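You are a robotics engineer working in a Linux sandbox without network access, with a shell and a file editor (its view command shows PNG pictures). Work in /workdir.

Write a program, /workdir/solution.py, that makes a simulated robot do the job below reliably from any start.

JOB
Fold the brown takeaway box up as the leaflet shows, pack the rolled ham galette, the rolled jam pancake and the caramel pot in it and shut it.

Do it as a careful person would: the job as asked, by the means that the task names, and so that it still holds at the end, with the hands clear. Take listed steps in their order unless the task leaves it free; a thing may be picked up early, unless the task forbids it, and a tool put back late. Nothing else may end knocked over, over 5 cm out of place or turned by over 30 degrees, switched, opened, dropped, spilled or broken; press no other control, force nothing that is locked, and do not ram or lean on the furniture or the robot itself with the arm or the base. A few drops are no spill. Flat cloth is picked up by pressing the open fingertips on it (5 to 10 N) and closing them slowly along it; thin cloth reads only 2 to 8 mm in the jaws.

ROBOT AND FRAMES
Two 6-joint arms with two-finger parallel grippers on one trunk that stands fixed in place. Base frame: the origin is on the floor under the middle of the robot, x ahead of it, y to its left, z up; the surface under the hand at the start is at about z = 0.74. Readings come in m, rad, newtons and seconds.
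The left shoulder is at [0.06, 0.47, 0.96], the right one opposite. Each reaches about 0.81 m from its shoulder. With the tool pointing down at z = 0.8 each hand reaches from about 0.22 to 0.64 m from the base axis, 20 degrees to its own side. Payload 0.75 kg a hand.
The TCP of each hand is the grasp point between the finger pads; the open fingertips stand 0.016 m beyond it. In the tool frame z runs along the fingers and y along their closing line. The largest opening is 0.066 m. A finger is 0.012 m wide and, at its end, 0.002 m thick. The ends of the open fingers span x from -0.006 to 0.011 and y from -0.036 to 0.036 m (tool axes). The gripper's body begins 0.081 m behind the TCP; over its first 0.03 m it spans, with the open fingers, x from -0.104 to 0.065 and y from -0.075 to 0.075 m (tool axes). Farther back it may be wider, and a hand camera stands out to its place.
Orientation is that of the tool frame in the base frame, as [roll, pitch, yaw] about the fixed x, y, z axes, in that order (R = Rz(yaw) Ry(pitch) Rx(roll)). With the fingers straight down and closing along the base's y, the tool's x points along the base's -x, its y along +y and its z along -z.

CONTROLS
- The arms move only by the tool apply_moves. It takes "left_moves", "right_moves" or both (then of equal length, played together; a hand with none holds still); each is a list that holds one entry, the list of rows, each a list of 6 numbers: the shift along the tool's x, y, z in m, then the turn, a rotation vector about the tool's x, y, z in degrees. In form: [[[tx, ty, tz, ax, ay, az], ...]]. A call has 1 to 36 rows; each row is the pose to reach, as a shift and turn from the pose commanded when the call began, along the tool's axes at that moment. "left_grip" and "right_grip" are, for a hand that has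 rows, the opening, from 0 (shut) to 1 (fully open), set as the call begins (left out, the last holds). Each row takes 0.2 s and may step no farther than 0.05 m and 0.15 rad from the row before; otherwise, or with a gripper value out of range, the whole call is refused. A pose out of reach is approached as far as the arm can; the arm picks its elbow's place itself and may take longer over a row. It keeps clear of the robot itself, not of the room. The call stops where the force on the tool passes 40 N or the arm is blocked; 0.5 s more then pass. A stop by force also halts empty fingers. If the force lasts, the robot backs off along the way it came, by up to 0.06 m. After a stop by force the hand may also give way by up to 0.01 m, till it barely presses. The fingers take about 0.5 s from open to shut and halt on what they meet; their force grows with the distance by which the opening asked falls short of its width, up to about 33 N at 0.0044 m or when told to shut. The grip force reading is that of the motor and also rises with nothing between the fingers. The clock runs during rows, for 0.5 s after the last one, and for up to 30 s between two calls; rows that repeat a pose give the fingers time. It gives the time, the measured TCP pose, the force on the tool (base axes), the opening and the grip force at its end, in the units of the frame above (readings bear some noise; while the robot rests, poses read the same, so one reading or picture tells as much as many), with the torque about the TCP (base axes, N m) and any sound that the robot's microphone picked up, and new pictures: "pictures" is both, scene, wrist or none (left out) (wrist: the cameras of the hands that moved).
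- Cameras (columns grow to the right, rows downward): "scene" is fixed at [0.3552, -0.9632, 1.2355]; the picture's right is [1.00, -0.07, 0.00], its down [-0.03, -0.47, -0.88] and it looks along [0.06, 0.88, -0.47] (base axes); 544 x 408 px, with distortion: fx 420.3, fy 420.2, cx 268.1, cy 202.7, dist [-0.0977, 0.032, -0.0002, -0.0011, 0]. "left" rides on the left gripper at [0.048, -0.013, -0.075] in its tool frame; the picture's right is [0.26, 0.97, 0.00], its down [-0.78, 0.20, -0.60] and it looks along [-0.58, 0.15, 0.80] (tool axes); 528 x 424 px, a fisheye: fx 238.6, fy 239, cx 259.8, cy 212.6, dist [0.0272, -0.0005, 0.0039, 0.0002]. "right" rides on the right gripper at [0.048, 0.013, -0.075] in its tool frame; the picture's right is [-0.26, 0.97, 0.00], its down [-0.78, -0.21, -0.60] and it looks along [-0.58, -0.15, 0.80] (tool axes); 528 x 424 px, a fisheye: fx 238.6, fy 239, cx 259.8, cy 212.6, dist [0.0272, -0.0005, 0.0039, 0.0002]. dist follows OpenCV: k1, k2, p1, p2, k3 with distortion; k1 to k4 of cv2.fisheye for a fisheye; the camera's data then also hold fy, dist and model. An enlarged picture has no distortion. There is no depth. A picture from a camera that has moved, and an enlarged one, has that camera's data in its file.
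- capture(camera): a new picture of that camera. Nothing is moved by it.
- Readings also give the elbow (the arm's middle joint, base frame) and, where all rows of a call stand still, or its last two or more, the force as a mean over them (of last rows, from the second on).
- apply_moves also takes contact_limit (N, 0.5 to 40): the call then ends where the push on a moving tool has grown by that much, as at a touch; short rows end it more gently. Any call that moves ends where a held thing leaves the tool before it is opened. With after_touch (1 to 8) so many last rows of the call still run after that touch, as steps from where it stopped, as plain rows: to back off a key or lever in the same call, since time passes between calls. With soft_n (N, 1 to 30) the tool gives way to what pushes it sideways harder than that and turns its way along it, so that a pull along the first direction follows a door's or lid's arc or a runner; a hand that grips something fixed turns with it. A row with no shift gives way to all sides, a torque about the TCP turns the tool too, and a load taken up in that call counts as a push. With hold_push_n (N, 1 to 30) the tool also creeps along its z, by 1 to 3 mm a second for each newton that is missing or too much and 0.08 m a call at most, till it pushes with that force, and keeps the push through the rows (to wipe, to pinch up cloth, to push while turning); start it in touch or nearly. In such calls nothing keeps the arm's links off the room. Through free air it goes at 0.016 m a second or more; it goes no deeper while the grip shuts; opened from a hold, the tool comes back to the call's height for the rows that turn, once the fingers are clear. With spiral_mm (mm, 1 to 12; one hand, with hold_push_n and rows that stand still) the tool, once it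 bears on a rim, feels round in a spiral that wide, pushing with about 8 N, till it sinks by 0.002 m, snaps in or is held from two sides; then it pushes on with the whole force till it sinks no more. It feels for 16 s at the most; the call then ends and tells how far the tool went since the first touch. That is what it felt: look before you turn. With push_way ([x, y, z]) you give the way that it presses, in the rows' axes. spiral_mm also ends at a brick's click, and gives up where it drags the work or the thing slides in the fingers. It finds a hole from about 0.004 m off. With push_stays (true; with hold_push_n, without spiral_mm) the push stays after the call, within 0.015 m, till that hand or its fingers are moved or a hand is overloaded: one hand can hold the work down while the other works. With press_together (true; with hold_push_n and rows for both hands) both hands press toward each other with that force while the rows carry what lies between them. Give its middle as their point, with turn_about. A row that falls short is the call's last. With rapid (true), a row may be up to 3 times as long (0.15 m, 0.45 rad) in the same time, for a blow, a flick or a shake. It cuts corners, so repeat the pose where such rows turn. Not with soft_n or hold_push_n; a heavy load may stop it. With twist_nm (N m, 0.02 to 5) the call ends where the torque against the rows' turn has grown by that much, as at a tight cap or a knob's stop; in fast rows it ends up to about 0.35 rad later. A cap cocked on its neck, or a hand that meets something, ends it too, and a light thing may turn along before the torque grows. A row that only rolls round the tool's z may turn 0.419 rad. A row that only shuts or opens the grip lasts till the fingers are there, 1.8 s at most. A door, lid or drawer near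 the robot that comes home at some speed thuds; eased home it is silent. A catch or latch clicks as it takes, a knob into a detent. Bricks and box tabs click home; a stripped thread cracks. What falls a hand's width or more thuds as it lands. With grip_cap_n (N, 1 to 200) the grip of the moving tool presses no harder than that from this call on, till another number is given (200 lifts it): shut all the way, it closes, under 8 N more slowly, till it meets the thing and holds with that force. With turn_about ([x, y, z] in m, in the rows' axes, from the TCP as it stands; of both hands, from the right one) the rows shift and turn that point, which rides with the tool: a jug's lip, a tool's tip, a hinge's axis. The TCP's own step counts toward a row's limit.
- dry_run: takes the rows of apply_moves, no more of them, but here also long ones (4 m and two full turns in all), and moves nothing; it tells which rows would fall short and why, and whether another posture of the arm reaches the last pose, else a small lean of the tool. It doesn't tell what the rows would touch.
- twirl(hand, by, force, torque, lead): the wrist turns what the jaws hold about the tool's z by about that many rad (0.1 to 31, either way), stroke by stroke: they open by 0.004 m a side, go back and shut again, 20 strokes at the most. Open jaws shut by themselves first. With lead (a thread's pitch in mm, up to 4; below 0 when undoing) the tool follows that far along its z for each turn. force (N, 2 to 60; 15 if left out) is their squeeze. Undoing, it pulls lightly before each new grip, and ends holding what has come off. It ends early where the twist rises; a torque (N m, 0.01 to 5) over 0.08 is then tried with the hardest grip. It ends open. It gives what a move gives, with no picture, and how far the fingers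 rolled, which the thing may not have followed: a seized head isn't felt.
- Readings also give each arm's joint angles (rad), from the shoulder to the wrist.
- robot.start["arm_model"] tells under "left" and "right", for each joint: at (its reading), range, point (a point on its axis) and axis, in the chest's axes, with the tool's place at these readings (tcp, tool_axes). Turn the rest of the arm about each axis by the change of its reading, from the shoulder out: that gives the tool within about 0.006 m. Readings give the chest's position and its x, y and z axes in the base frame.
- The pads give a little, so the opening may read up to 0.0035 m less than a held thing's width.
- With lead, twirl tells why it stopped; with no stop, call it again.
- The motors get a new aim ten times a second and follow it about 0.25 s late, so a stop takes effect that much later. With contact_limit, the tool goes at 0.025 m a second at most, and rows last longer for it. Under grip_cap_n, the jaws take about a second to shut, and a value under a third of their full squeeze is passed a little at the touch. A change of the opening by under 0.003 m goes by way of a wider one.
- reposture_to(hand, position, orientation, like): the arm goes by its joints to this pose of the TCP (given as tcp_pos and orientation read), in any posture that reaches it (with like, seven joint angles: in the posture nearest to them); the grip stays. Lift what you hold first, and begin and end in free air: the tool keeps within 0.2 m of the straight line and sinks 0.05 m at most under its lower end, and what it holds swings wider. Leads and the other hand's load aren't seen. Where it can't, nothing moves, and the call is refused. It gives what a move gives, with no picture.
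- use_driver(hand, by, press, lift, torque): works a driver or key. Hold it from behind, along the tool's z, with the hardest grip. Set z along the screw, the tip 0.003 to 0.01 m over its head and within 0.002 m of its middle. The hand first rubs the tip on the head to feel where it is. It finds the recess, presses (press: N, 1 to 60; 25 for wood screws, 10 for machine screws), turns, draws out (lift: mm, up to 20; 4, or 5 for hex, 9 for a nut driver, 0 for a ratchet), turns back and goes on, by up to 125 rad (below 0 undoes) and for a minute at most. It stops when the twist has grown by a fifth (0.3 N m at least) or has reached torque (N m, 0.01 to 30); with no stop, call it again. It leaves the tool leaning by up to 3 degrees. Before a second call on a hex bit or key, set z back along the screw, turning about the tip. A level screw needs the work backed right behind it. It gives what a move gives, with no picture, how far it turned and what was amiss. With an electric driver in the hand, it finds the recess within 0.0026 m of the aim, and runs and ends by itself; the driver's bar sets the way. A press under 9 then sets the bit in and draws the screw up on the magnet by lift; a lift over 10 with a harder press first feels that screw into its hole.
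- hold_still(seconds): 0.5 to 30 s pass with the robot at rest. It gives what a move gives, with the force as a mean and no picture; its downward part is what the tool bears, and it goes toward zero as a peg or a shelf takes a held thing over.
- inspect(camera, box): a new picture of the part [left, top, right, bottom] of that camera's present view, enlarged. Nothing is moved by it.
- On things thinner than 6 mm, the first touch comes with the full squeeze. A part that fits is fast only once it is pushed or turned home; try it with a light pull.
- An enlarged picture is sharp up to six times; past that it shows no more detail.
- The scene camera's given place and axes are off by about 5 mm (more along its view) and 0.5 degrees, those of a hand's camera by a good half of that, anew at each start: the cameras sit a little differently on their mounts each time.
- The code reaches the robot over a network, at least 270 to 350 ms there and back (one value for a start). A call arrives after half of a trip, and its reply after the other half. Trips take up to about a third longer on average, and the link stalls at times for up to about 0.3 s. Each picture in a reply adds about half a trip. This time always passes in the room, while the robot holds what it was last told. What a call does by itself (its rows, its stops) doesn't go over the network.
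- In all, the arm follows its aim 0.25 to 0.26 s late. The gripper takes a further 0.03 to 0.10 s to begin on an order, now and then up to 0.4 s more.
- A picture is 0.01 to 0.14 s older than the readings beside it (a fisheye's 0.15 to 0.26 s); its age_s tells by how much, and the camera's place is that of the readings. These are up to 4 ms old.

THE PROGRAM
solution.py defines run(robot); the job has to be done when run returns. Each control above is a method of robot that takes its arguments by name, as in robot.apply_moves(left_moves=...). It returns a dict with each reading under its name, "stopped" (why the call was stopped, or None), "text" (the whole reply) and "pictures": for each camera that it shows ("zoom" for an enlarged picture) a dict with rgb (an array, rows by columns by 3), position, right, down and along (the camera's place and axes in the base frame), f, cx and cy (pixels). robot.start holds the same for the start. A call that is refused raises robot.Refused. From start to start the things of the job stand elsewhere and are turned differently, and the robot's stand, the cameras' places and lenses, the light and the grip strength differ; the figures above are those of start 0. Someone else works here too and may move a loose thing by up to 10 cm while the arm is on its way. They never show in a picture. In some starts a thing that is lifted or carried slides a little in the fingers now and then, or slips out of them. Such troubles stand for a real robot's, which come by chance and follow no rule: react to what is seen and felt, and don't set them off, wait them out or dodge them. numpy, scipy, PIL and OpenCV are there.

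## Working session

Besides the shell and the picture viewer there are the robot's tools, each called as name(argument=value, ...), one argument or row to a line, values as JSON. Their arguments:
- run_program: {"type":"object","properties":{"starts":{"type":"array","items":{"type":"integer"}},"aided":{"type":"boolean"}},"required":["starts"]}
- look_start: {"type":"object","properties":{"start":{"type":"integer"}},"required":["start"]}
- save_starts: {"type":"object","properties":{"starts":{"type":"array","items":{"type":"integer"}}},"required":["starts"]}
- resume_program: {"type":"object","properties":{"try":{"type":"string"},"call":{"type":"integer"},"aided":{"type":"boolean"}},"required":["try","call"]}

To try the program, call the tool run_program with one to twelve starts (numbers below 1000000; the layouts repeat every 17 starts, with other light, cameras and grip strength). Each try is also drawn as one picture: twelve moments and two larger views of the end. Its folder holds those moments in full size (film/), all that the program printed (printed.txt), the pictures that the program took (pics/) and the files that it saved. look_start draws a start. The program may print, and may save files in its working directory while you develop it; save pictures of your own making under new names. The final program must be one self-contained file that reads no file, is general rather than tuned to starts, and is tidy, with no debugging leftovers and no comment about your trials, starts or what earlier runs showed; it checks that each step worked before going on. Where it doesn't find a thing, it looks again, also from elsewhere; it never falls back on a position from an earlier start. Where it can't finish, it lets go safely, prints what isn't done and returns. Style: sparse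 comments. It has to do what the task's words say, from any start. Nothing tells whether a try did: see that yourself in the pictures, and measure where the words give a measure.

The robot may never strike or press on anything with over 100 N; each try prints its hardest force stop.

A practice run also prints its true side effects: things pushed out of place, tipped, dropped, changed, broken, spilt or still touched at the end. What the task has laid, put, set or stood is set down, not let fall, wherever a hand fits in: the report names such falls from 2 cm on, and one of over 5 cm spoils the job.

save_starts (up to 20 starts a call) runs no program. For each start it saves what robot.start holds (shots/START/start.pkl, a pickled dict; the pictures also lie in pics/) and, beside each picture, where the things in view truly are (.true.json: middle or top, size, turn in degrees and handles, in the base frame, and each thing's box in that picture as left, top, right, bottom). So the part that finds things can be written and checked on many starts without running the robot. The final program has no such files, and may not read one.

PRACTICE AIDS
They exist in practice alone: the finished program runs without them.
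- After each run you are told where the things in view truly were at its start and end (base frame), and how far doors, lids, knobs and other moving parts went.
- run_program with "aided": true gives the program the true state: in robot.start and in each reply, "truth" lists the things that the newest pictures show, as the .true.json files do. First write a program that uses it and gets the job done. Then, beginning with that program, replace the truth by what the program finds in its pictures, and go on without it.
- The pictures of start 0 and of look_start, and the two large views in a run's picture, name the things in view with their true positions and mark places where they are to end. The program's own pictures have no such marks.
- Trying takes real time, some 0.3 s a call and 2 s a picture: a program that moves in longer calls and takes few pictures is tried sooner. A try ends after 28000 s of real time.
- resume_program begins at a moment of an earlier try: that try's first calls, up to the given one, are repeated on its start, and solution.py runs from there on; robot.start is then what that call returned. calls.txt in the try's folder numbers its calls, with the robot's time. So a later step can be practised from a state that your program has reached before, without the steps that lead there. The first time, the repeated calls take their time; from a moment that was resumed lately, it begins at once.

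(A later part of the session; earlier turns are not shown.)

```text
truly, parts that move: brown takeaway box right side turns from 90 (shut) to 0 (open) degrees: -0 at the start, -0 to 134.4 on the way, 89.5 at the end; brown takeaway box inner wall turns from 90 (shut) to 0 (open) degrees: -0 at the start, -0 to 110.5 on the way, 90 at the end; brown takeaway box front wall turns from 90 (shut) to 0 (open) degrees: -0 at the start, -0 to 90.6 on the way, 89.5 at the end; brown takeaway box right front ear turns from 90 (shut) to 0 (open) degrees: -0 at the start, -0.6 to 164.4 on the way, 89.6 at the end; brown takeaway box back wall turns from 90 (shut) to 0 (open) degrees: -0 at the start, -0.5 to 90.5 on the way, 89.4 at the end; brown takeaway box right back ear turns from 90 (shut) to 0 (open) degrees: 0 at the start, -1.6 to 172 on the way, 89.6 at the end; brown takeaway box wall top turns from 90 (shut) to 0 (open) degrees: -0 at the start, -0 to 96.4 on the way, 89.9 at the end; brown takeaway box left side turns from 90 (shut) to 0 (open) degrees: 0 at the start, 0 to 134.8 on the way, 89.5 at the end

start 88: the program ran to its end; ended at 966 s after 441 calls; force stops 0; side effects: none; picture: runs/080_start88/film.png
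truly, at the start (base frame, m): brown takeaway box middle [0.35, -0.248, 0.741], turned 138.0 degrees; rolled ham galette middle [0.489, 0.06, 0.752], turned 113.0 degrees; brown takeaway box inside top [0.348, -0.249, 0.743], turned 138.0 degrees; rolled jam pancake middle [0.266, 0.092, 0.752], turned -5.0 degrees; caramel pot middle [0.335, 0.002, 0.749], turned -179.0 degrees; brown takeaway box front wall middle [0.424, -0.166, 0.741], turned to -0.0 degrees (shut 90.0, open 0.0); brown takeaway box left side middle [0.439, -0.329, 0.741], turned to -0.0 degrees (shut 90.0, open 0.0); brown takeaway box wall top middle [0.444, -0.144, 0.741], turned to -0.0 degrees (shut 90.0, open 0.0); brown takeaway box back wall middle [0.275, -0.33, 0.741], turned to -0.0 degrees (shut 90.0, open 0.0); brown takeaway box left front ear middle [0.513, -0.247, 0.741], turned to -0.0 degrees (shut 90.0, open 0.0); brown takeaway box right side middle [0.26, -0.167, 0.741], turned to 0.0 degrees (shut 90.0, open 0.0); brown takeaway box inner wall middle [0.464, -0.122, 0.741], turned to -0.0 degrees (shut 90.0, open 0.0); brown takeaway box left back ear middle [0.365, -0.41, 0.741], turned to 0.0 degrees (shut 90.0, open 0.0); brown takeaway box right front ear middle [0.334, -0.085, 0.741], turned to -0.0 degrees (shut 90.0, open 0.0); brown takeaway box right back ear middle [0.186, -0.249, 0.741], turned to 0.0 degrees (shut 90.0, open 0.0); brown takeaway box lid middle [0.204, -0.408, 0.741], turned to -0.0 degrees (shut 90.0, open 0.0)
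truly, at the end (base frame, m): brown takeaway box middle [0.378, -0.033, 0.741], turned -179.0 degrees; brown takeaway box wall top middle [0.377, 0.048, 0.795], turned to 89.3 degrees (shut 90.0, open 0.0); brown takeaway box right front ear middle [0.312, 0.047, 0.768], turned to 89.6 degrees (shut 90.0, open 0.0); brown takeaway box lid middle [0.378, -0.038, 0.792], turned to 92.2 degrees (shut 90.0, open 0.0); brown takeaway box right lid wing middle [0.29, -0.037, 0.771], turned to 93.5 degrees (shut 90.0, open 0.0); brown takeaway box right side middle [0.284, -0.034, 0.768], turned to 89.4 degrees (shut 90.0, open 0.0); brown takeaway box inner wall middle [0.377, 0.044, 0.768], turned to 90.4 degrees (shut 90.0, open 0.0); brown takeaway box lid flap middle [0.377, 0.041, 0.767], turned to 87.4 degrees (shut 90.0, open 0.0); brown takeaway box front wall middle [0.377, 0.051, 0.768], turned to 89.5 degrees (shut 90.0, open 0.0); brown takeaway box right back ear middle [0.314, -0.115, 0.768], turned to 89.6 degrees (shut 90.0, open 0.0); brown takeaway box back wall middle [0.379, -0.117, 0.768], turned to 89.7 degrees (shut 90.0, open 0.0); brown takeaway box left side middle [0.472, -0.032, 0.768], turned to 89.5 degrees (shut 90.0, open 0.0); box leaflet middle [0.721, -0.338, 0.873], turned -94.0 degrees
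truly, parts that move: brown takeaway box front wall turns from 90 (shut) to 0 (open) degrees: -0 at the start, -0 to 90.7 on the way, 89.5 at the end; brown takeaway box left side turns from 90 (shut) to 0 (open) degrees: -0 at the start, -0 to 136.8 on the way, 89.5 at the end; brown takeaway box wall top turns from 90 (shut) to 0 (open) degrees: -0 at the start, -0 to 97.3 on the way, 89.3 at the end; brown takeaway box back wall turns from 90 (shut) to 0 (open) degrees: -0 at the start, -0.8 to 90.5 on the way, 89.7 at the end; brown takeaway box left front ear turns from 90 (shut) to 0 (open) degrees: -0 at the start, -3.6 to 133.9 on the way, 89.6 at the end; brown takeaway box right side turns from 90 (shut) to 0 (open) degrees: 0 at the start, 0 to 127.2 on the way, 89.4 at the end; brown takeaway box inner wall turns from 90 (shut) to 0 (open) degrees: -0 at the start, -0 to 109.9 on the way, 90.4 at the end; brown takeaway box left back ear turns from 90 (shut) to 0 (open) degrees: 0 at the start, -3.6 to 172 on the way, 89.6 at the end

start 89: the program ran to its end; ended at 950 s after 445 calls; force stops 0; side effects: none; picture: runs/080_start89/film.png
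truly, at the start (base frame, m): brown takeaway box middle [0.443, -0.17, 0.741], turned -175.0 degrees; rolled ham galette middle [0.573, 0.129, 0.752], turned -94.0 degrees; brown takeaway box inside top [0.443, -0.172, 0.743], turned -175.0 degrees; rolled jam pancake middle [0.423, 0.247, 0.752], turned 57.0 degrees; caramel pot middle [0.321, 0.147, 0.749], turned 75.0 degrees; brown takeaway box right side middle [0.323, -0.181, 0.741], turned to 0.0 degrees (shut 90.0, open 0.0); brown takeaway box inner wall middle [0.427, -0.001, 0.741], turned to -0.0 degrees (shut 90.0, open 0.0); brown takeaway box right front ear middle [0.313, -0.072, 0.741], turned to -0.0 degrees (shut 90.0, open 0.0); brown takeaway box wall top middle [0.43, -0.03, 0.741], turned to -0.0 degrees (shut 90.0, open 0.0); brown takeaway box right back ear middle [0.334, -0.291, 0.741], turned to 0.0 degrees (shut 90.0, open 0.0); brown takeaway box front wall middle [0.433, -0.06, 0.741], turned to -0.0 degrees (shut 90.0, open 0.0); brown takeaway box back wall middle [0.454, -0.28, 0.741], turned to -0.0 degrees (shut 90.0, open 0.0); brown takeaway box left front ear middle [0.553, -0.049, 0.741], turned to -0.0 degrees (shut 90.0, open 0.0); brown takeaway box left side middle [0.563, -0.159, 0.741], turned to 0.0 degrees (shut 90.0, open 0.0); brown takeaway box right lid wing middle [0.354, -0.399, 0.741], turned to 0.0 degrees (shut 90.0, open 0.0); brown takeaway box lid middle [0.464, -0.385, 0.741], turned to 0.0 degrees (shut 90.0, open 0.0)
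truly, at the end (base frame, m): brown takeaway box middle [0.375, -0.029, 0.741], turned 180.0 degrees; brown takeaway box wall top middle [0.375, 0.053, 0.795], turned to 86.9 degrees (shut 90.0, open 0.0); brown takeaway box right lid wing middle [0.287, -0.031, 0.771], turned to 95.5 degrees (shut 90.0, open 0.0); brown takeaway box lid middle [0.375, -0.034, 0.791], turned to 92.5 degrees (shut 90.0, open 0.0); brown takeaway box right side middle [0.281, -0.028, 0.768], turned to 89.5 degrees (shut 90.0, open 0.0); brown takeaway box inner wall middle [0.375, 0.049, 0.769], turned to 92.3 degrees (shut 90.0, open 0.0); brown takeaway box lid flap middle [0.375, 0.045, 0.766], turned to 87.6 degrees (shut 90.0, open 0.0); brown takeaway box front wall middle [0.375, 0.056, 0.768], turned to 89.5 degrees (shut 90.0, open 0.0); brown takeaway box right back ear middle [0.31, -0.109, 0.768], turned to 89.6 degrees (shut 90.0, open 0.0); brown takeaway box back wall middle [0.375, -0.113, 0.768], turned to 89.9 degrees (shut 90.0, open 0.0); brown takeaway box left side middle [0.469, -0.029, 0.768], turned to 89.5 degrees (shut 90.0, open 0.0)
truly, parts that move: brown takeaway box right side turns from 90 (shut) to 0 (open) degrees: 0 at the start, 0 to 133.3 on the way, 89.5 at the end; brown takeaway box inner wall turns from 90 (shut) to 0 (open) degrees: -0 at the start, -0 to 109.1 on the way, 92.3 at the end; brown takeaway box right front ear turns from 90 (shut) to 0 (open) degrees: -0 at the start, -0 to 164.4 on the way, 89.6 at the end; brown takeaway box wall top turns from 90 (shut) to 0 (open) degrees: -0 at the start, -0 to 96.4 on the way, 86.9 at the end; brown takeaway box right back ear turns from 90 (shut) to 0 (open) degrees: 0 at the start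, -1.9 to 172 on the way, 89.6 at the end; brown takeaway box front wall turns from 90 (shut) to 0 (open) degrees: -0 at the start, -0 to 90.7 on the way, 89.5 at the end; brown takeaway box back wall turns from 90 (shut) to 0 (open) degrees: -0 at the start, -1.3 to 90.5 on the way, 89.9 at the end; brown takeaway box left front ear turns from 90 (shut) to 0 (open) degrees: -0 at the start, -2.3 to 136.2 on the way, 89.6 at the end

start 90: the program ran to its end; ended at 893 s after 398 calls; force stops 0; side effects: none; picture: runs/080_start90/film.png
truly, at the start (base frame, m): brown takeaway box middle [0.444, -0.089, 0.741], turned -168.0 degrees; rolled ham galette middle [0.623, 0.237, 0.752], turned 26.0 degrees; brown takeaway box inside top [0.445, -0.091, 0.743], turned -168.0 degrees; rolled jam pancake middle [0.466, 0.3, 0.752], turned -100.0 degrees; caramel pot middle [0.355, 0.241, 0.749], turned -27.0 degrees; brown takeaway box right side middle [0.326, -0.114, 0.741], turned to 0.0 degrees (shut 90.0, open 0.0); brown takeaway box right front ear middle [0.304, -0.006, 0.741], turned to -0.0 degrees (shut 90.0, open 0.0); brown takeaway box front wall middle [0.422, 0.019, 0.741], turned to -0.0 degrees (shut 90.0, open 0.0); brown takeaway box wall top middle [0.416, 0.048, 0.741], turned to -0.0 degrees (shut 90.0, open 0.0); brown takeaway box inner wall middle [0.41, 0.077, 0.741], turned to -0.0 degrees (shut 90.0, open 0.0); brown takeaway box right back ear middle [0.348, -0.221, 0.741], turned to 0.0 degrees (shut 90.0, open 0.0); brown takeaway box back wall middle [0.467, -0.198, 0.741], turned to -0.0 degrees (shut 90.0, open 0.0); brown takeaway box left front ear middle [0.541, 0.042, 0.741], turned to -0.0 degrees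 (shut 90.0, open 0.0); brown takeaway box left side middle [0.563, -0.065, 0.741], turned to 0.0 degrees (shut 90.0, open 0.0); brown takeaway box left back ear middle [0.584, -0.173, 0.741], turned to 0.0 degrees (shut 90.0, open 0.0); brown takeaway box right lid wing middle [0.38, -0.327, 0.741], turned to 0.0 degrees (shut 90.0, open 0.0)
truly, at the end (base frame, m): brown takeaway box middle [0.371, -0.031, 0.741], turned -179.0 degrees; brown takeaway box wall top middle [0.37, 0.05, 0.795], turned to 88.9 degrees (shut 90.0, open 0.0); brown takeaway box right front ear middle [0.305, 0.049, 0.768], turned to 89.6 degrees (shut 90.0, open 0.0); brown takeaway box right lid wing middle [0.284, -0.035, 0.771], turned to 94.9 degrees (shut 90.0, open 0.0); brown takeaway box lid middle [0.371, -0.036, 0.791], turned to 92.3 degrees (shut 90.0, open 0.0); brown takeaway box right side middle [0.277, -0.033, 0.768], turned to 89.5 degrees (shut 90.0, open 0.0); brown takeaway box inner wall middle [0.37, 0.047, 0.769], turned to 91.6 degrees (shut 90.0, open 0.0); brown takeaway box lid flap middle [0.37, 0.043, 0.766], turned to 86.4 degrees (shut 90.0, open 0.0); brown takeaway box front wall middle [0.37, 0.053, 0.768], turned to 89.5 degrees (shut 90.0, open 0.0); brown takeaway box right back ear middle [0.308, -0.113, 0.768], turned to 89.6 degrees (shut 90.0, open 0.0); brown takeaway box back wall middle [0.373, -0.115, 0.768], turned to 89.9 degrees (shut 90.0, open 0.0); brown takeaway box left side middle [0.465, -0.029, 0.768], turned to 89.5 degrees (shut 90.0, open 0.0); box leaflet middle [0.781, -0.17, 0.873], turned -106.0 degrees
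truly, parts that move: brown takeaway box right side turns from 90 (shut) to 0 (open) degrees: 0 at the start, 0 to 134.3 on the way, 89.5 at the end; brown takeaway box right front ear turns from 90 (shut) to 0 (open) degrees: -0 at the start, -0.4 to 165.3 on the way, 89.6 at the end; brown takeaway box front wall turns from 90 (shut) to 0 (open) degrees: -0 at the start, -0 to 90.6 on the way, 89.5 at the end; brown takeaway box wall top turns from 90 (shut) to 0 (open) degrees: -0 at the start, -0 to 97.4 on the way, 88.9 at the end; brown takeaway box inner wall turns from 90 (shut) to 0 (open) degrees: -0 at the start, -0 to 109.3 on the way, 91.6 at the end; brown takeaway box right back ear turns from 90 (shut) to 0 (open) degrees: 0 at the start, -1.4 to 171.6 on the way, 89.6 at the end; brown takeaway box back wall turns from 90 (shut) to 0 (open) degrees: -0 at the start, -0.9 to 90.5 on the way, 89.9 at the end; brown takeaway box left front ear turns from 90 (shut) to 0 (open) degrees: -0 at the start, -4.8 to 134 on the way, 89.6 at the end

start 91: the program ran to its end; ended at 1110 s after 496 calls; force stops 0; side effects: none; picture: runs/080_start91/film.png
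truly, at the start (base frame, m): brown takeaway box middle [0.387, -0.067, 0.741], turned -161.0 degrees; rolled ham galette middle [0.697, 0.179, 0.752], turned -130.0 degrees; brown takeaway box inside top [0.387, -0.069, 0.743], turned -161.0 degrees; rolled jam pancake middle [0.376, 0.236, 0.752], turned -68.0 degrees; caramel pot middle [0.525, 0.143, 0.749], turned 11.0 degrees; brown takeaway box inner wall middle [0.331, 0.094, 0.741], turned to -0.0 degrees (shut 90.0, open 0.0); brown takeaway box wall top middle [0.34, 0.066, 0.741], turned to -0.0 degrees (shut 90.0, open 0.0); brown takeaway box left front ear middle [0.464, 0.077, 0.741], turned to -0.0 degrees (shut 90.0, open 0.0); brown takeaway box front wall middle [0.35, 0.038, 0.741], turned to -0.0 degrees (shut 90.0, open 0.0); brown takeaway box right side middle [0.273, -0.107, 0.741], turned to 0.0 degrees (shut 90.0, open 0.0); brown takeaway box back wall middle [0.423, -0.172, 0.741], turned to -0.0 degrees (shut 90.0, open 0.0); brown takeaway box right front ear middle [0.237, -0.003, 0.741], turned to -0.0 degrees (shut 90.0, open 0.0); brown takeaway box right back ear middle [0.309, -0.211, 0.741], turned to 0.0 degrees (shut 90.0, open 0.0); brown takeaway box left side middle [0.501, -0.027, 0.741], turned to 0.0 degrees (shut 90.0, open 0.0); brown takeaway box left back ear middle [0.537, -0.131, 0.741], turned to 0.0 degrees (shut 90.0, open 0.0); brown takeaway box lid middle [0.458, -0.271, 0.741], turned to 0.0 degrees (shut 90.0, open 0.0)
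truly, at the end (base frame, m): brown takeaway box middle [0.384, -0.035, 0.741], turned -180.0 degrees; brown takeaway box wall top middle [0.383, 0.046, 0.795], turned to 89.4 degrees (shut 90.0, open 0.0); brown takeaway box right front ear middle [0.318, 0.046, 0.768], turned to 89.6 degrees (shut 90.0, open 0.0); brown takeaway box lid middle [0.384, -0.04, 0.791], turned to 92.5 degrees (shut 90.0, open 0.0); brown takeaway box right lid wing middle [0.295, -0.038, 0.771], turned to 92.9 degrees (shut 90.0, open 0.0); brown takeaway box right side middle [0.289, -0.035, 0.768], turned to 89.5 degrees (shut 90.0, open 0.0); brown takeaway box inner wall middle [0.383, 0.042, 0.768], turned to 90.0 degrees (shut 90.0, open 0.0); brown takeaway box lid flap middle [0.383, 0.039, 0.766], turned to 87.4 degrees (shut 90.0, open 0.0); brown takeaway box front wall middle [0.383, 0.05, 0.768], turned to 89.5 degrees (shut 90.0, open 0.0); brown takeaway box right back ear middle [0.319, -0.116, 0.768], turned to 89.6 degrees (shut 90.0, open 0.0); brown takeaway box back wall middle [0.384, -0.119, 0.768], turned to 89.9 degrees (shut 90.0, open 0.0); brown takeaway box left side middle [0.478, -0.034, 0.768], turned to 89.5 degrees (shut 90.0, open 0.0); box leaflet middle [0.742, -0.185, 0.873], turned -96.0 degrees
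truly, parts that move: brown takeaway box inner wall turns from 90 (shut) to 0 (open) degrees: -0 at the start, -0 to 109.1 on the way, 90 at the end; brown takeaway box wall top turns from 90 (shut) to 0 (open) degrees: -0 at the start, -0 to 96.7 on the way, 89.4 at the end; brown takeaway box left front ear turns from 90 (shut) to 0 (open) degrees: -0 at the start, -3.2 to 134.5 on the way, 89.6 at the end; brown takeaway box front wall turns from 90 (shut) to 0 (open) degrees: -0 at the start, -0 to 90.7 on the way, 89.5 at the end; brown takeaway box right side turns from 90 (shut) to 0 (open) degrees: 0 at the start, 0 to 124.7 on the way, 89.5 at the end; brown takeaway box back wall turns from 90 (shut) to 0 (open) degrees: -0 at the start, -1.2 to 90.5 on the way, 89.9 at the end; brown takeaway box right front ear turns from 90 (shut) to 0 (open) degrees: -0 at the start, -0 to 158 on the way, 89.6 at the end; brown takeaway box right back ear turns from 90 (shut) to 0 (open) degrees: 0 at the start, -1 to 172 on the way, 89.6 at the end

start 92: the program ran to its end; ended at 986 s after 448 calls; force stops 0; side effects: none; picture: runs/080_start92/film.png
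truly, at the start (base frame, m): brown takeaway box middle [0.375, -0.181, 0.741], turned 164.0 degrees; rolled ham galette middle [0.536, 0.095, 0.752], turned -24.0 degrees; brown takeaway box inside top [0.375, -0.182, 0.743], turned 164.0 degrees; rolled jam pancake middle [0.369, 0.114, 0.752], turned 86.0 degrees; caramel pot middle [0.341, 0.234, 0.749], turned 78.0 degrees; brown takeaway box right side middle [0.26, -0.146, 0.741], turned to 0.0 degrees (shut 90.0, open 0.0); brown takeaway box inner wall middle [0.423, -0.017, 0.741], turned to -0.0 degrees (shut 90.0, open 0.0); brown takeaway box front wall middle [0.407, -0.074, 0.741], turned to -0.0 degrees (shut 90.0, open 0.0); brown takeaway box right front ear middle [0.291, -0.041, 0.741], turned to -0.0 degrees (shut 90.0, open 0.0); brown takeaway box wall top middle [0.415, -0.046, 0.741], turned to -0.0 degrees (shut 90.0, open 0.0); brown takeaway box back wall middle [0.344, -0.287, 0.741], turned to -0.0 degrees (shut 90.0, open 0.0); brown takeaway box right back ear middle [0.228, -0.252, 0.741], turned to 0.0 degrees (shut 90.0, open 0.0); brown takeaway box left side middle [0.491, -0.215, 0.741], turned to 0.0 degrees (shut 90.0, open 0.0); brown takeaway box left front ear middle [0.522, -0.109, 0.741], turned to -0.0 degrees (shut 90.0, open 0.0); brown takeaway box left back ear middle [0.46, -0.32, 0.741], turned to 0.0 degrees (shut 90.0, open 0.0); brown takeaway box lid middle [0.314, -0.388, 0.741], turned to 0.0 degrees (shut 90.0, open 0.0)
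truly, at the end (base frame, m): brown takeaway box middle [0.375, -0.034, 0.741], turned -180.0 degrees; brown takeaway box wall top middle [0.375, 0.047, 0.795], turned to 88.6 degrees (shut 90.0, open 0.0); brown takeaway box right lid wing middle [0.287, -0.038, 0.771], turned to 94.7 degrees (shut 90.0, open 0.0); brown takeaway box lid middle [0.375, -0.04, 0.791], turned to 93.0 degrees (shut 90.0, open 0.0); brown takeaway box right side middle [0.28, -0.035, 0.768], turned to 89.5 degrees (shut 90.0, open 0.0); brown takeaway box inner wall middle [0.375, 0.043, 0.769], turned to 90.7 degrees (shut 90.0, open 0.0); brown takeaway box lid flap middle [0.375, 0.039, 0.766], turned to 87.0 degrees (shut 90.0, open 0.0); brown takeaway box front wall middle [0.375, 0.05, 0.768], turned to 89.5 degrees (shut 90.0, open 0.0); brown takeaway box right back ear middle [0.31, -0.115, 0.768], turned to 89.6 degrees (shut 90.0, open 0.0); brown takeaway box back wall middle [0.375, -0.119, 0.768], turned to 89.3 degrees (shut 90.0, open 0.0); brown takeaway box left side middle [0.469, -0.034, 0.768], turned to 89.5 degrees (shut 90.0, open 0.0); box leaflet middle [0.764, -0.226, 0.873], turned -94.0 degrees
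truly, parts that move: brown takeaway box right side turns from 90 (shut) to 0 (open) degrees: 0 at the start, 0 to 127.4 on the way, 89.5 at the end; brown takeaway box inner wall turns from 90 (shut) to 0 (open) degrees: -0 at the start, -0 to 108.9 on the way, 90.7 at the end; brown takeaway box front wall turns from 90 (shut) to 0 (open) degrees: -0 at the start, -0 to 90.6 on the way, 89.5 at the end; brown takeaway box right front ear turns from 90 (shut) to 0 (open) degrees: -0 at the start, -0 to 162.7 on the way, 89.6 at the end; brown takeaway box wall top turns from 90 (shut) to 0 (open) degrees: -0 at the start, -0 to 96.7 on the way, 88.6 at the end; brown takeaway box back wall turns from 90 (shut) to 0 (open) degrees: -0 at the start, -0.8 to 90.5 on the way, 89.3 at the end; brown takeaway box right back ear turns from 90 (shut) to 0 (open) degrees: 0 at the start, -0.8 to 172 on the way, 89.6 at the end; brown takeaway box left side turns from 90 (shut) to 0 (open) degrees: 0 at the start, -0.2 to 137.7 on the way, 89.5 at the end

start 93: the program ran to its end; ended at 950 s after 455 calls; force stops 0; side effects: none; picture: runs/080_start93/film.png
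truly, at the start (base frame, m): brown takeaway box middle [0.369, -0.197, 0.741], turned -162.0 degrees; rolled ham galette middle [0.509, 0.205, 0.752], turned 160.0 degrees; brown takeaway box inside top [0.37, -0.199, 0.743], turned -162.0 degrees; rolled jam pancake middle [0.381, 0.094, 0.752], turned 74.0 degrees; caramel pot middle [0.289, 0.093, 0.749], turned -62.0 degrees; brown takeaway box front wall middle [0.335, -0.092, 0.741], turned to -0.0 degrees (shut 90.0, open 0.0); brown takeaway box wall top middle [0.326, -0.064, 0.741], turned to -0.0 degrees (shut 90.0, open 0.0); brown takeaway box inner wall middle [0.317, -0.036, 0.741], turned to -0.0 degrees (shut 90.0, open 0.0); brown takeaway box right front ear middle [0.221, -0.13, 0.741], turned to -0.0 degrees (shut 90.0, open 0.0); brown takeaway box right side middle [0.255, -0.235, 0.741], turned to 0.0 degrees (shut 90.0, open 0.0); brown takeaway box left front ear middle [0.45, -0.055, 0.741], turned to -0.0 degrees (shut 90.0, open 0.0); brown takeaway box left side middle [0.484, -0.16, 0.741], turned to 0.0 degrees (shut 90.0, open 0.0); brown takeaway box back wall middle [0.404, -0.303, 0.741], turned to -0.0 degrees (shut 90.0, open 0.0); brown takeaway box right back ear middle [0.289, -0.339, 0.741], turned to 0.0 degrees (shut 90.0, open 0.0); brown takeaway box left back ear middle [0.518, -0.265, 0.741], turned to 0.0 degrees (shut 90.0, open 0.0); brown takeaway box lid middle [0.436, -0.403, 0.741], turned to 0.0 degrees (shut 90.0, open 0.0)
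truly, at the end (base frame, m): brown takeaway box middle [0.381, -0.036, 0.741], turned 179.0 degrees; brown takeaway box wall top middle [0.382, 0.045, 0.795], turned to 88.0 degrees (shut 90.0, open 0.0); brown takeaway box lid middle [0.381, -0.043, 0.791], turned to 93.8 degrees (shut 90.0, open 0.0); brown takeaway box right front ear middle [0.318, 0.045, 0.768], turned to 89.6 degrees (shut 90.0, open 0.0); brown takeaway box right lid wing middle [0.293, -0.039, 0.771], turned to 93.1 degrees (shut 90.0, open 0.0); brown takeaway box right side middle [0.287, -0.035, 0.768], turned to 89.6 degrees (shut 90.0, open 0.0); brown takeaway box inner wall middle [0.382, 0.041, 0.769], turned to 91.2 degrees (shut 90.0, open 0.0); brown takeaway box lid flap middle [0.382, 0.037, 0.766], turned to 86.1 degrees (shut 90.0, open 0.0); brown takeaway box front wall middle [0.382, 0.048, 0.768], turned to 89.5 degrees (shut 90.0, open 0.0); brown takeaway box right back ear middle [0.315, -0.116, 0.768], turned to 89.5 degrees (shut 90.0, open 0.0); brown takeaway box back wall middle [0.38, -0.121, 0.768], turned to 88.6 degrees (shut 90.0, open 0.0); brown takeaway box left side middle [0.475, -0.038, 0.768], turned to 89.6 degrees (shut 90.0, open 0.0); box leaflet middle [0.741, -0.309, 0.873], turned -87.0 degrees
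truly, parts that move: brown takeaway box front wall turns from 90 (shut) to 0 (open) degrees: -0 at the start, -0 to 90.6 on the way, 89.5 at the end; brown takeaway box wall top turns from 90 (shut) to 0 (open) degrees: -0 at the start, -0 to 97.1 on the way, 88 at the end; brown takeaway box inner wall turns from 90 (shut) to 0 (open) degrees: -0 at the start, -0 to 109.2 on the way, 91.2 at the end; brown takeaway box right front ear turns from 90 (shut) to 0 (open) degrees: -0 at the start, -0 to 158.3 on the way, 89.6 at the end; brown takeaway box right side turns from 90 (shut) to 0 (open) degrees: 0 at the start, 0 to 130.8 on the way, 89.6 at the end; brown takeaway box left front ear turns from 90 (shut) to 0 (open) degrees: -0 at the start, -4.6 to 132.5 on the way, 89.6 at the end; brown takeaway box left side turns from 90 (shut) to 0 (open) degrees: 0 at the start, 0 to 137.4 on the way, 89.6 at the end; brown takeaway box back wall turns from 90 (shut) to 0 (open) degrees: -0 at the start, -0.8 to 90.5 on the way, 88.6 at the end

start 94: the program ran to its end; ended at 1151 s after 562 calls; force stops 0; side effects: none; picture: runs/080_start94/film.png
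truly, at the start (base frame, m): brown takeaway box middle [0.339, -0.05, 0.741], turned 178.0 degrees; rolled ham galette middle [0.557, 0.062, 0.752], turned 164.0 degrees; brown takeaway box inside top [0.339, -0.052, 0.743], turned 178.0 degrees; rolled jam pancake middle [0.38, 0.192, 0.752], turned -14.0 degrees; caramel pot middle [0.304, 0.337, 0.749], turned 57.0 degrees; brown takeaway box right side middle [0.218, -0.047, 0.741], turned to 0.0 degrees (shut 90.0, open 0.0); brown takeaway box back wall middle [0.335, -0.161, 0.741], turned to -0.0 degrees (shut 90.0, open 0.0); brown takeaway box right back ear middle [0.215, -0.157, 0.741], turned to 0.0 degrees (shut 90.0, open 0.0); brown takeaway box front wall middle [0.343, 0.06, 0.741], turned to -0.0 degrees (shut 90.0, open 0.0); brown takeaway box right front ear middle [0.222, 0.063, 0.741], turned to -0.0 degrees (shut 90.0, open 0.0); brown takeaway box wall top middle [0.343, 0.09, 0.741], turned to -0.0 degrees (shut 90.0, open 0.0); brown takeaway box inner wall middle [0.344, 0.119, 0.741], turned to -0.0 degrees (shut 90.0, open 0.0); brown takeaway box left side middle [0.46, -0.054, 0.741], turned to 0.0 degrees (shut 90.0, open 0.0); brown takeaway box left back ear middle [0.456, -0.164, 0.741], turned to 0.0 degrees (shut 90.0, open 0.0); brown takeaway box lid middle [0.332, -0.267, 0.741], turned to 0.0 degrees (shut 90.0, open 0.0); brown takeaway box right lid wing middle [0.222, -0.266, 0.741], turned to 0.0 degrees (shut 90.0, open 0.0)
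truly, at the end (base frame, m): brown takeaway box wall top middle [0.37, 0.05, 0.795], turned to 89.5 degrees (shut 90.0, open 0.0); brown takeaway box right lid wing middle [0.28, -0.031, 0.772], turned to 93.5 degrees (shut 90.0, open 0.0); brown takeaway box lid middle [0.368, -0.036, 0.792], turned to 91.7 degrees (shut 90.0, open 0.0); brown takeaway box right side middle [0.274, -0.029, 0.768], turned to 89.4 degrees (shut 90.0, open 0.0); brown takeaway box lid flap middle [0.37, 0.043, 0.768], turned to 87.9 degrees (shut 90.0, open 0.0); brown takeaway box inner wall middle [0.37, 0.047, 0.768], turned to 90.3 degrees (shut 90.0, open 0.0); brown takeaway box front wall middle [0.37, 0.054, 0.768], turned to 89.5 degrees (shut 90.0, open 0.0); brown takeaway box right back ear middle [0.302, -0.11, 0.768], turned to 89.6 degrees (shut 90.0, open 0.0); brown takeaway box back wall middle [0.367, -0.115, 0.768], turned to 89.8 degrees (shut 90.0, open 0.0); brown takeaway box left side middle [0.463, -0.033, 0.768], turned to 89.4 degrees (shut 90.0, open 0.0); box leaflet middle [0.632, -0.223, 0.873], turned -92.0 degrees
truly, parts that move: brown takeaway box right side turns from 90 (shut) to 0 (open) degrees: 0 at the start, 0 to 134.5 on the way, 89.4 at the end; brown takeaway box back wall turns from 90 (shut) to 0 (open) degrees: -0 at the start, -0.8 to 90.5 on the way, 89.8 at the end; brown takeaway box right back ear turns from 90 (shut) to 0 (open) degrees: 0 at the start, -0.9 to 171.5 on the way, 89.6 at the end; brown takeaway box front wall turns from 90 (shut) to 0 (open) degrees: -0 at the start, -0 to 90.6 on the way, 89.5 at the end; brown takeaway box right front ear turns from 90 (shut) to 0 (open) degrees: -0 at the start, -0.9 to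 164.1 on the way, 89.6 at the end; brown takeaway box wall top turns from 90 (shut) to 0 (open) degrees: -0 at the start, -0 to 97.3 on the way, 89.5 at the end; brown takeaway box inner wall turns from 90 (shut) to 0 (open) degrees: -0 at the start, -0 to 109.3 on the way, 90.3 at the end; brown takeaway box left side turns from 90 (shut) to 0 (open) degrees: 0 at the start, -0.1 to 137 on the way, 89.4 at the end
```

```bash
cd /workdir && cp solution.py bak/final_080.py && mkdir -p bak/c10 && cp core.py sight.py watch.py steps.py food.py job.py bak/c10/ && for d in runs/080_*; do echo "$d: $(cat $d/printed.txt | head -3) clicks: $(grep -c click $d/calls.txt) pics $(ls $d/pics | wc -l)"; done; ls runs/080_start94 runs/080_start94/film; ls runs/080_start94/pics | tail -30; tail -5 runs/080_start94/calls.txt | cut -c1-200; cat mont.py
```

```text
runs/080_start85:  clicks: 0 pics 304
runs/080_start86:  clicks: 0 pics 278
runs/080_start87:  clicks: 0 pics 270
runs/080_start88:  clicks: 0 pics 292
runs/080_start89:  clicks: 0 pics 284
runs/080_start90:  clicks: 0 pics 268
runs/080_start91:  clicks: 0 pics 324
runs/080_start92:  clicks: 0 pics 290
runs/080_start93:  clicks: 0 pics 296
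runs/080_start94:  clicks: 0 pics 352
runs/080_start94:
calls.txt
film
film.png
pics
printed.txt
solution.py

runs/080_start94/film:
00_0s.png
01_41s.png
02_104s.png
03_149s.png
04_211s.png
05_297s.png
06_366s.png
07_506s.png
08_696s.png
09_862s.png
10_1014s.png
11_1151s.png
572_left.json
572_left.png
578_left.json
578_left.png
579_left.json
579_left.png
580_right.json
580_right.png
581_left.json
581_left.png
582_left.json
582_left.png
583_left.json
583_left.png
585_left.json
585_left.png
586_right.json
586_right.png
590_left.json
590_left.png
591_right.json
591_right.png
612_left.json
612_left.png
613_right.json
613_right.png
616_left.json
616_left.png
617_right.json
617_right.png
558 1141.5 s capture
559 1143.2 s apply_moves
560 1149.5 s apply_moves
561 1149.9 s capture
562 1150.5 s capture
import sys,cv2,numpy as np
out,cols,sc=sys.argv[1],int(sys.argv[2]),float(sys.argv[3]); ims=[]
for f in sys.argv[4:]:
    im=cv2.imread(f); im=cv2.resize(im,None,fx=sc,fy=sc,interpolation=cv2.INTER_AREA); cv2.putText(im,f.split('/')[-1][:-4],(2,9),0,0.33,(0,255,255),1); ims.append(im)
cols=min(cols,len(ims)); H=max(i.shape[0] for i in ims); W=max(i.shape[1] for i in ims); M=np.zeros((H*-(-len(ims)//cols),W*cols,3),np.uint8)
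for k,i in enumerate(ims): M[k//cols*H:k//cols*H+i.shape[0],k%cols*W:k%cols*W+i.shape[1]]=i
cv2.imwrite(out,M)
```

View /workdir/runs/080_start94/film.png

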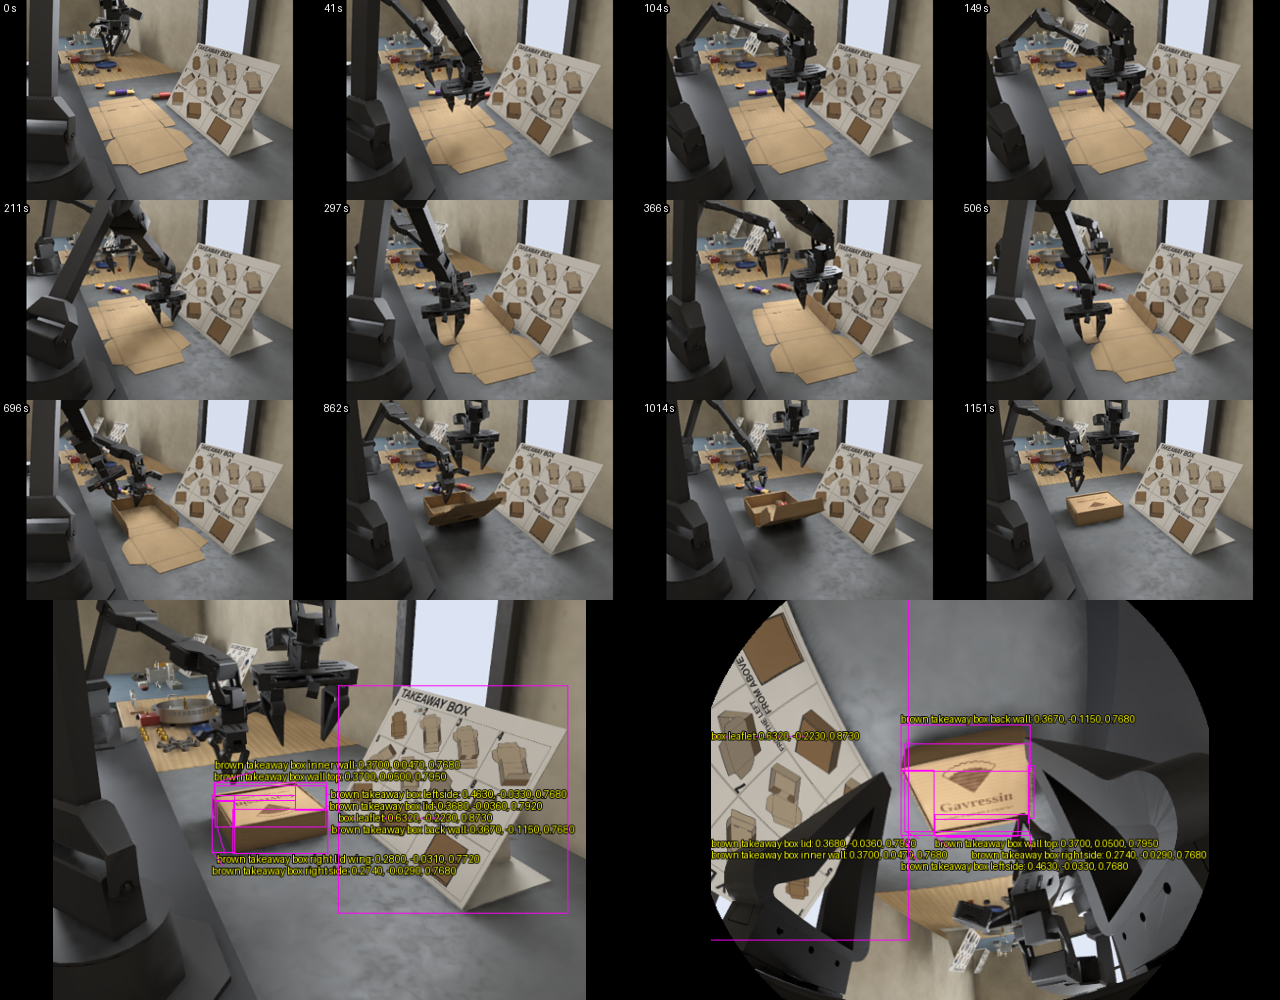

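```bash
cd /workdir && cat > chk.py <<'EOF'
import sys,glob,cv2,numpy as np,os
run=sys.argv[1]; A=[];B=[]
for d in sorted(glob.glob(f'runs/{run}_*'),key=lambda d:int(d.split('start')[1])):
    L=sorted(glob.glob(d+'/pics/*_left.png'),key=lambda f:int(os.path.basename(f).split('_')[0])); n=[int(os.path.basename(f).split('_')[0]) for f in L]
    k=max([i for i in range(2,len(n)) if n[i]-n[i-2]==2] or [len(n)-1])
    for out,f in((A,L[k]),(B,sorted(glob.glob(d+'/film/*'))[-1])):
        im=cv2.imread(f)
        if out is B: h,w=im.shape[:2]; im=im[int(h*.2):int(h*.75),int(w*.15):int(w*.72)]
        im=cv2.resize(im,(380,290),interpolation=cv2.INTER_AREA); cv2.putText(im,d.split('_')[1],(3,14),0,0.5,(0,255,255),1); out.append(im)
for name,ims in(('a',A),('b',B)):
    ims=ims+[ims[0]*0]*(-len(ims)%4); cv2.imwrite(f'/tmp/{name}.png',np.vstack([np.hstack(ims[i:i+4]) for i in range(0,len(ims),4)]))
EOF
python3 chk.py 080
```

```text
(no output)
```

View /tmp/a.png

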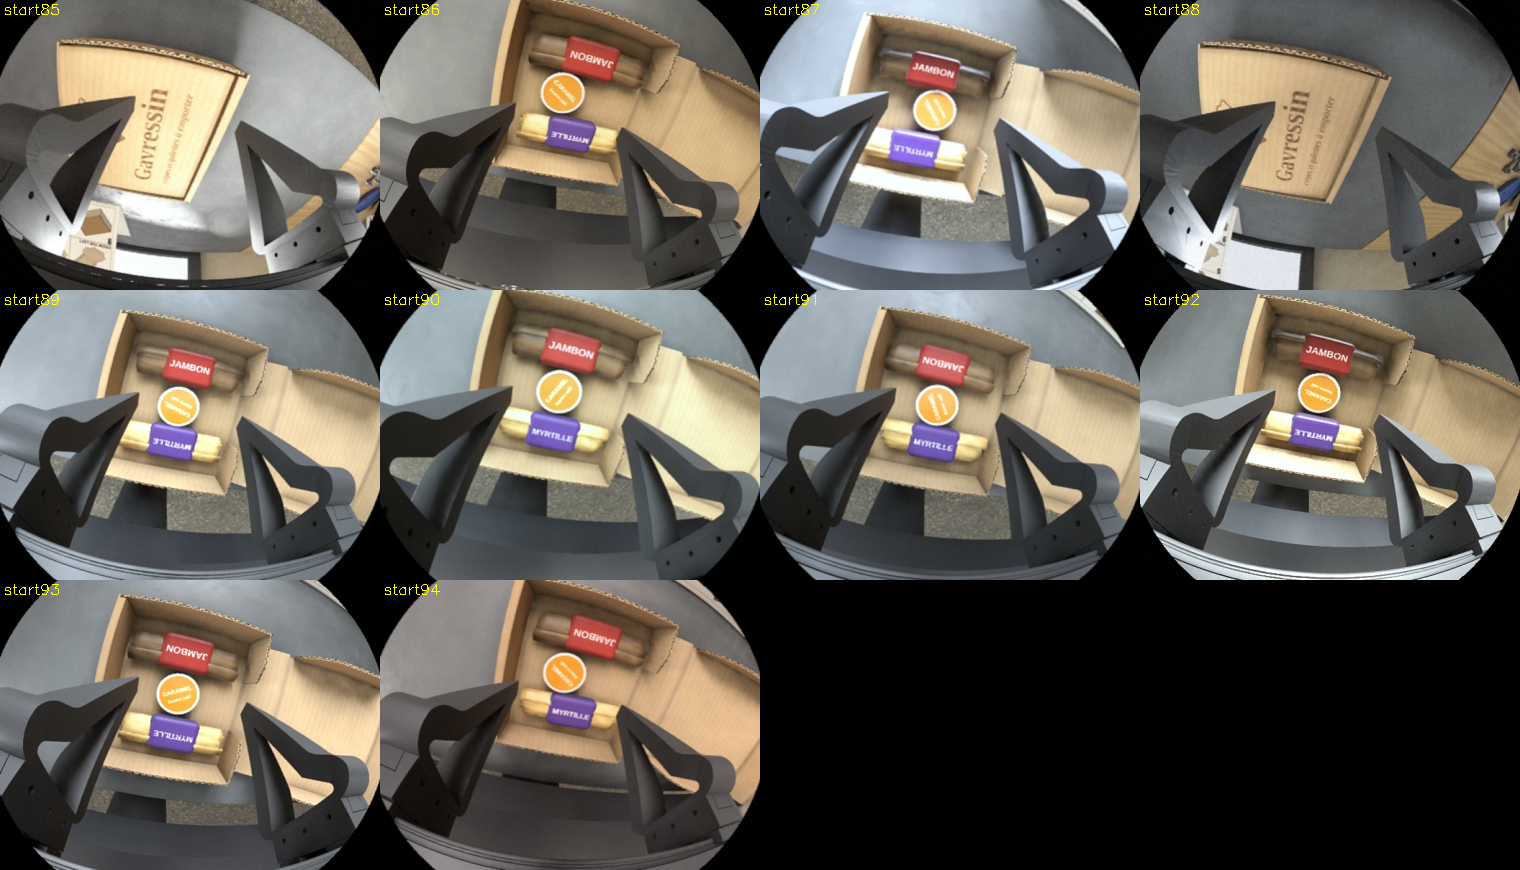

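View /tmp/b.png

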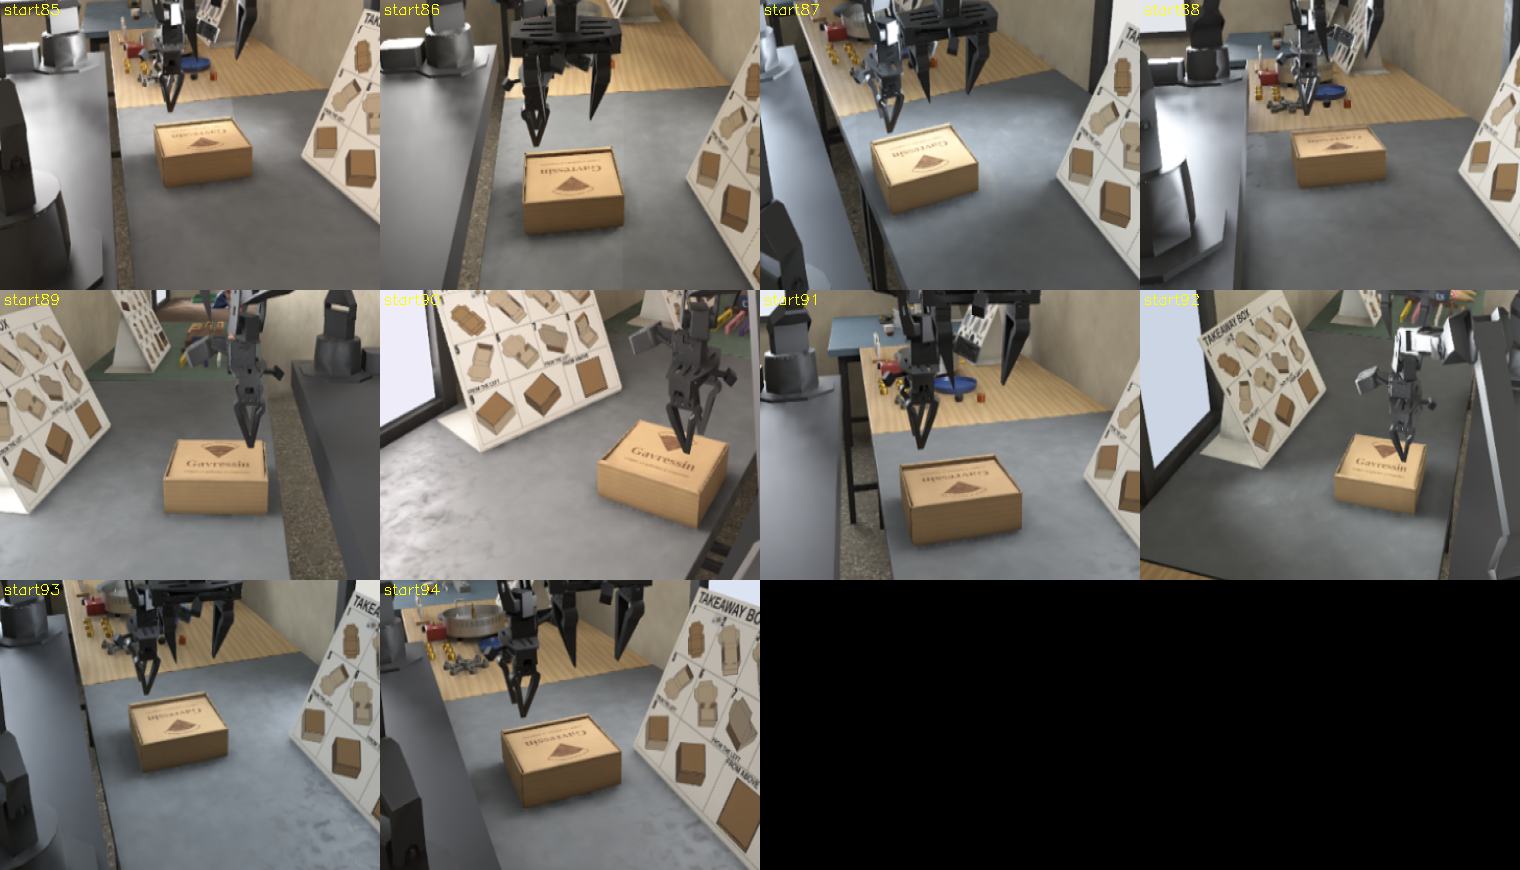

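```bash
cd /workdir && ls runs/080_start85/pics/*.png | tail -16 | xargs -n1 basename | tr '\n' ' '; ls runs/080_start88/pics/*.png | tail -16 | xargs -n1 basename | tr '\n' ' '; tail -40 runs/080_start85/calls.txt | tr '\n' '|'
```

```text
477_left.png 478_right.png 479_left.png 480_left.png 483_left.png 487_left.png 492_left.png 494_left.png 496_left.png 497_right.png 501_left.png 502_right.png 523_left.png 524_right.png 527_left.png 528_right.png 446_right.png 447_left.png 452_left.png 453_left.png 454_right.png 455_left.png 456_left.png 458_left.png 460_left.png 461_right.png 465_left.png 466_right.png 487_left.png 488_right.png 491_left.png 492_right.png 437 948.6 s capture|438 952.4 s apply_moves|439 960.5 s apply_moves|440 963.1 s apply_moves|441 963.6 s capture|442 968.5 s apply_moves|443 968.8 s capture|444 972.3 s apply_moves|445 972.9 s capture|446 973.4 s capture|447 975.9 s apply_moves|448 977.8 s apply_moves|449 979.5 s apply_moves|450 979.9 s capture|451 980.4 s capture|452 985.6 s apply_moves|453 989.9 s apply_moves|454 993.5 s apply_moves|455 996.4 s apply_moves|456 998.6 s apply_moves|457 1001.5 s apply_moves|458 1003.1 s apply_moves|459 1005.7 s apply_moves|460 1007.6 s apply_moves|461 1009.3 s apply_moves|462 1011.0 s apply_moves|463 1012.7 s apply_moves|464 1015.4 s apply_moves|465 1018.9 s apply_moves|466 1020.5 s apply_moves|467 1022.0 s apply_moves|468 1023.1 s apply_moves|469 1024.2 s apply_moves|470 1029.8 s apply_moves|471 1030.2 s capture|472 1030.8 s capture|473 1032.5 s apply_moves|474 1038.8 s apply_moves|475 1039.2 s capture|476 1039.8 s capture|
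```

```bash
cd /workdir && python3 mont.py /tmp/m.png 4 0.7 runs/080_start85/pics/{480,483,487,492}_left.png runs/080_start88/pics/{452,456,458,460}_left.png
```

```text
(no output)
```

View /tmp/m.png

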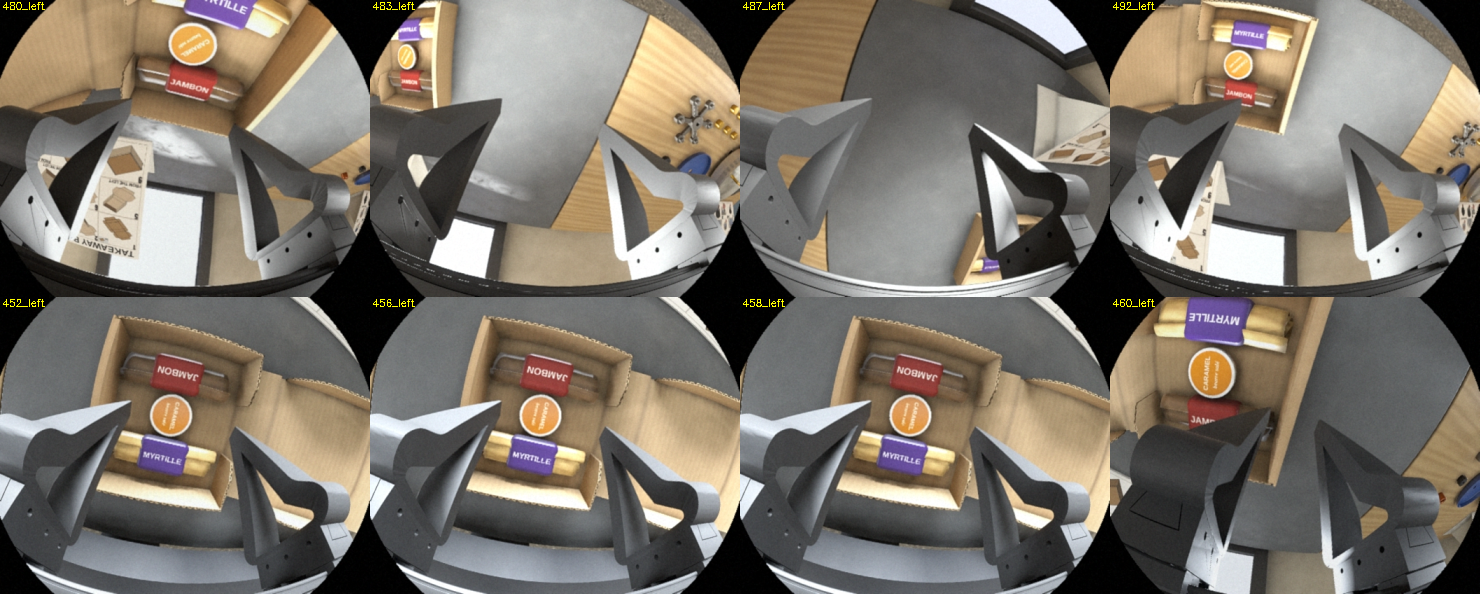

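```bash
cd /workdir
cmp solution.py bak/final_080.py; python3 -c "
for n in (40123,271828,314159,577215,860001): print(n,n%17)"
```

```text
40123 3
271828 15
314159 16
577215 14
860001 5
```

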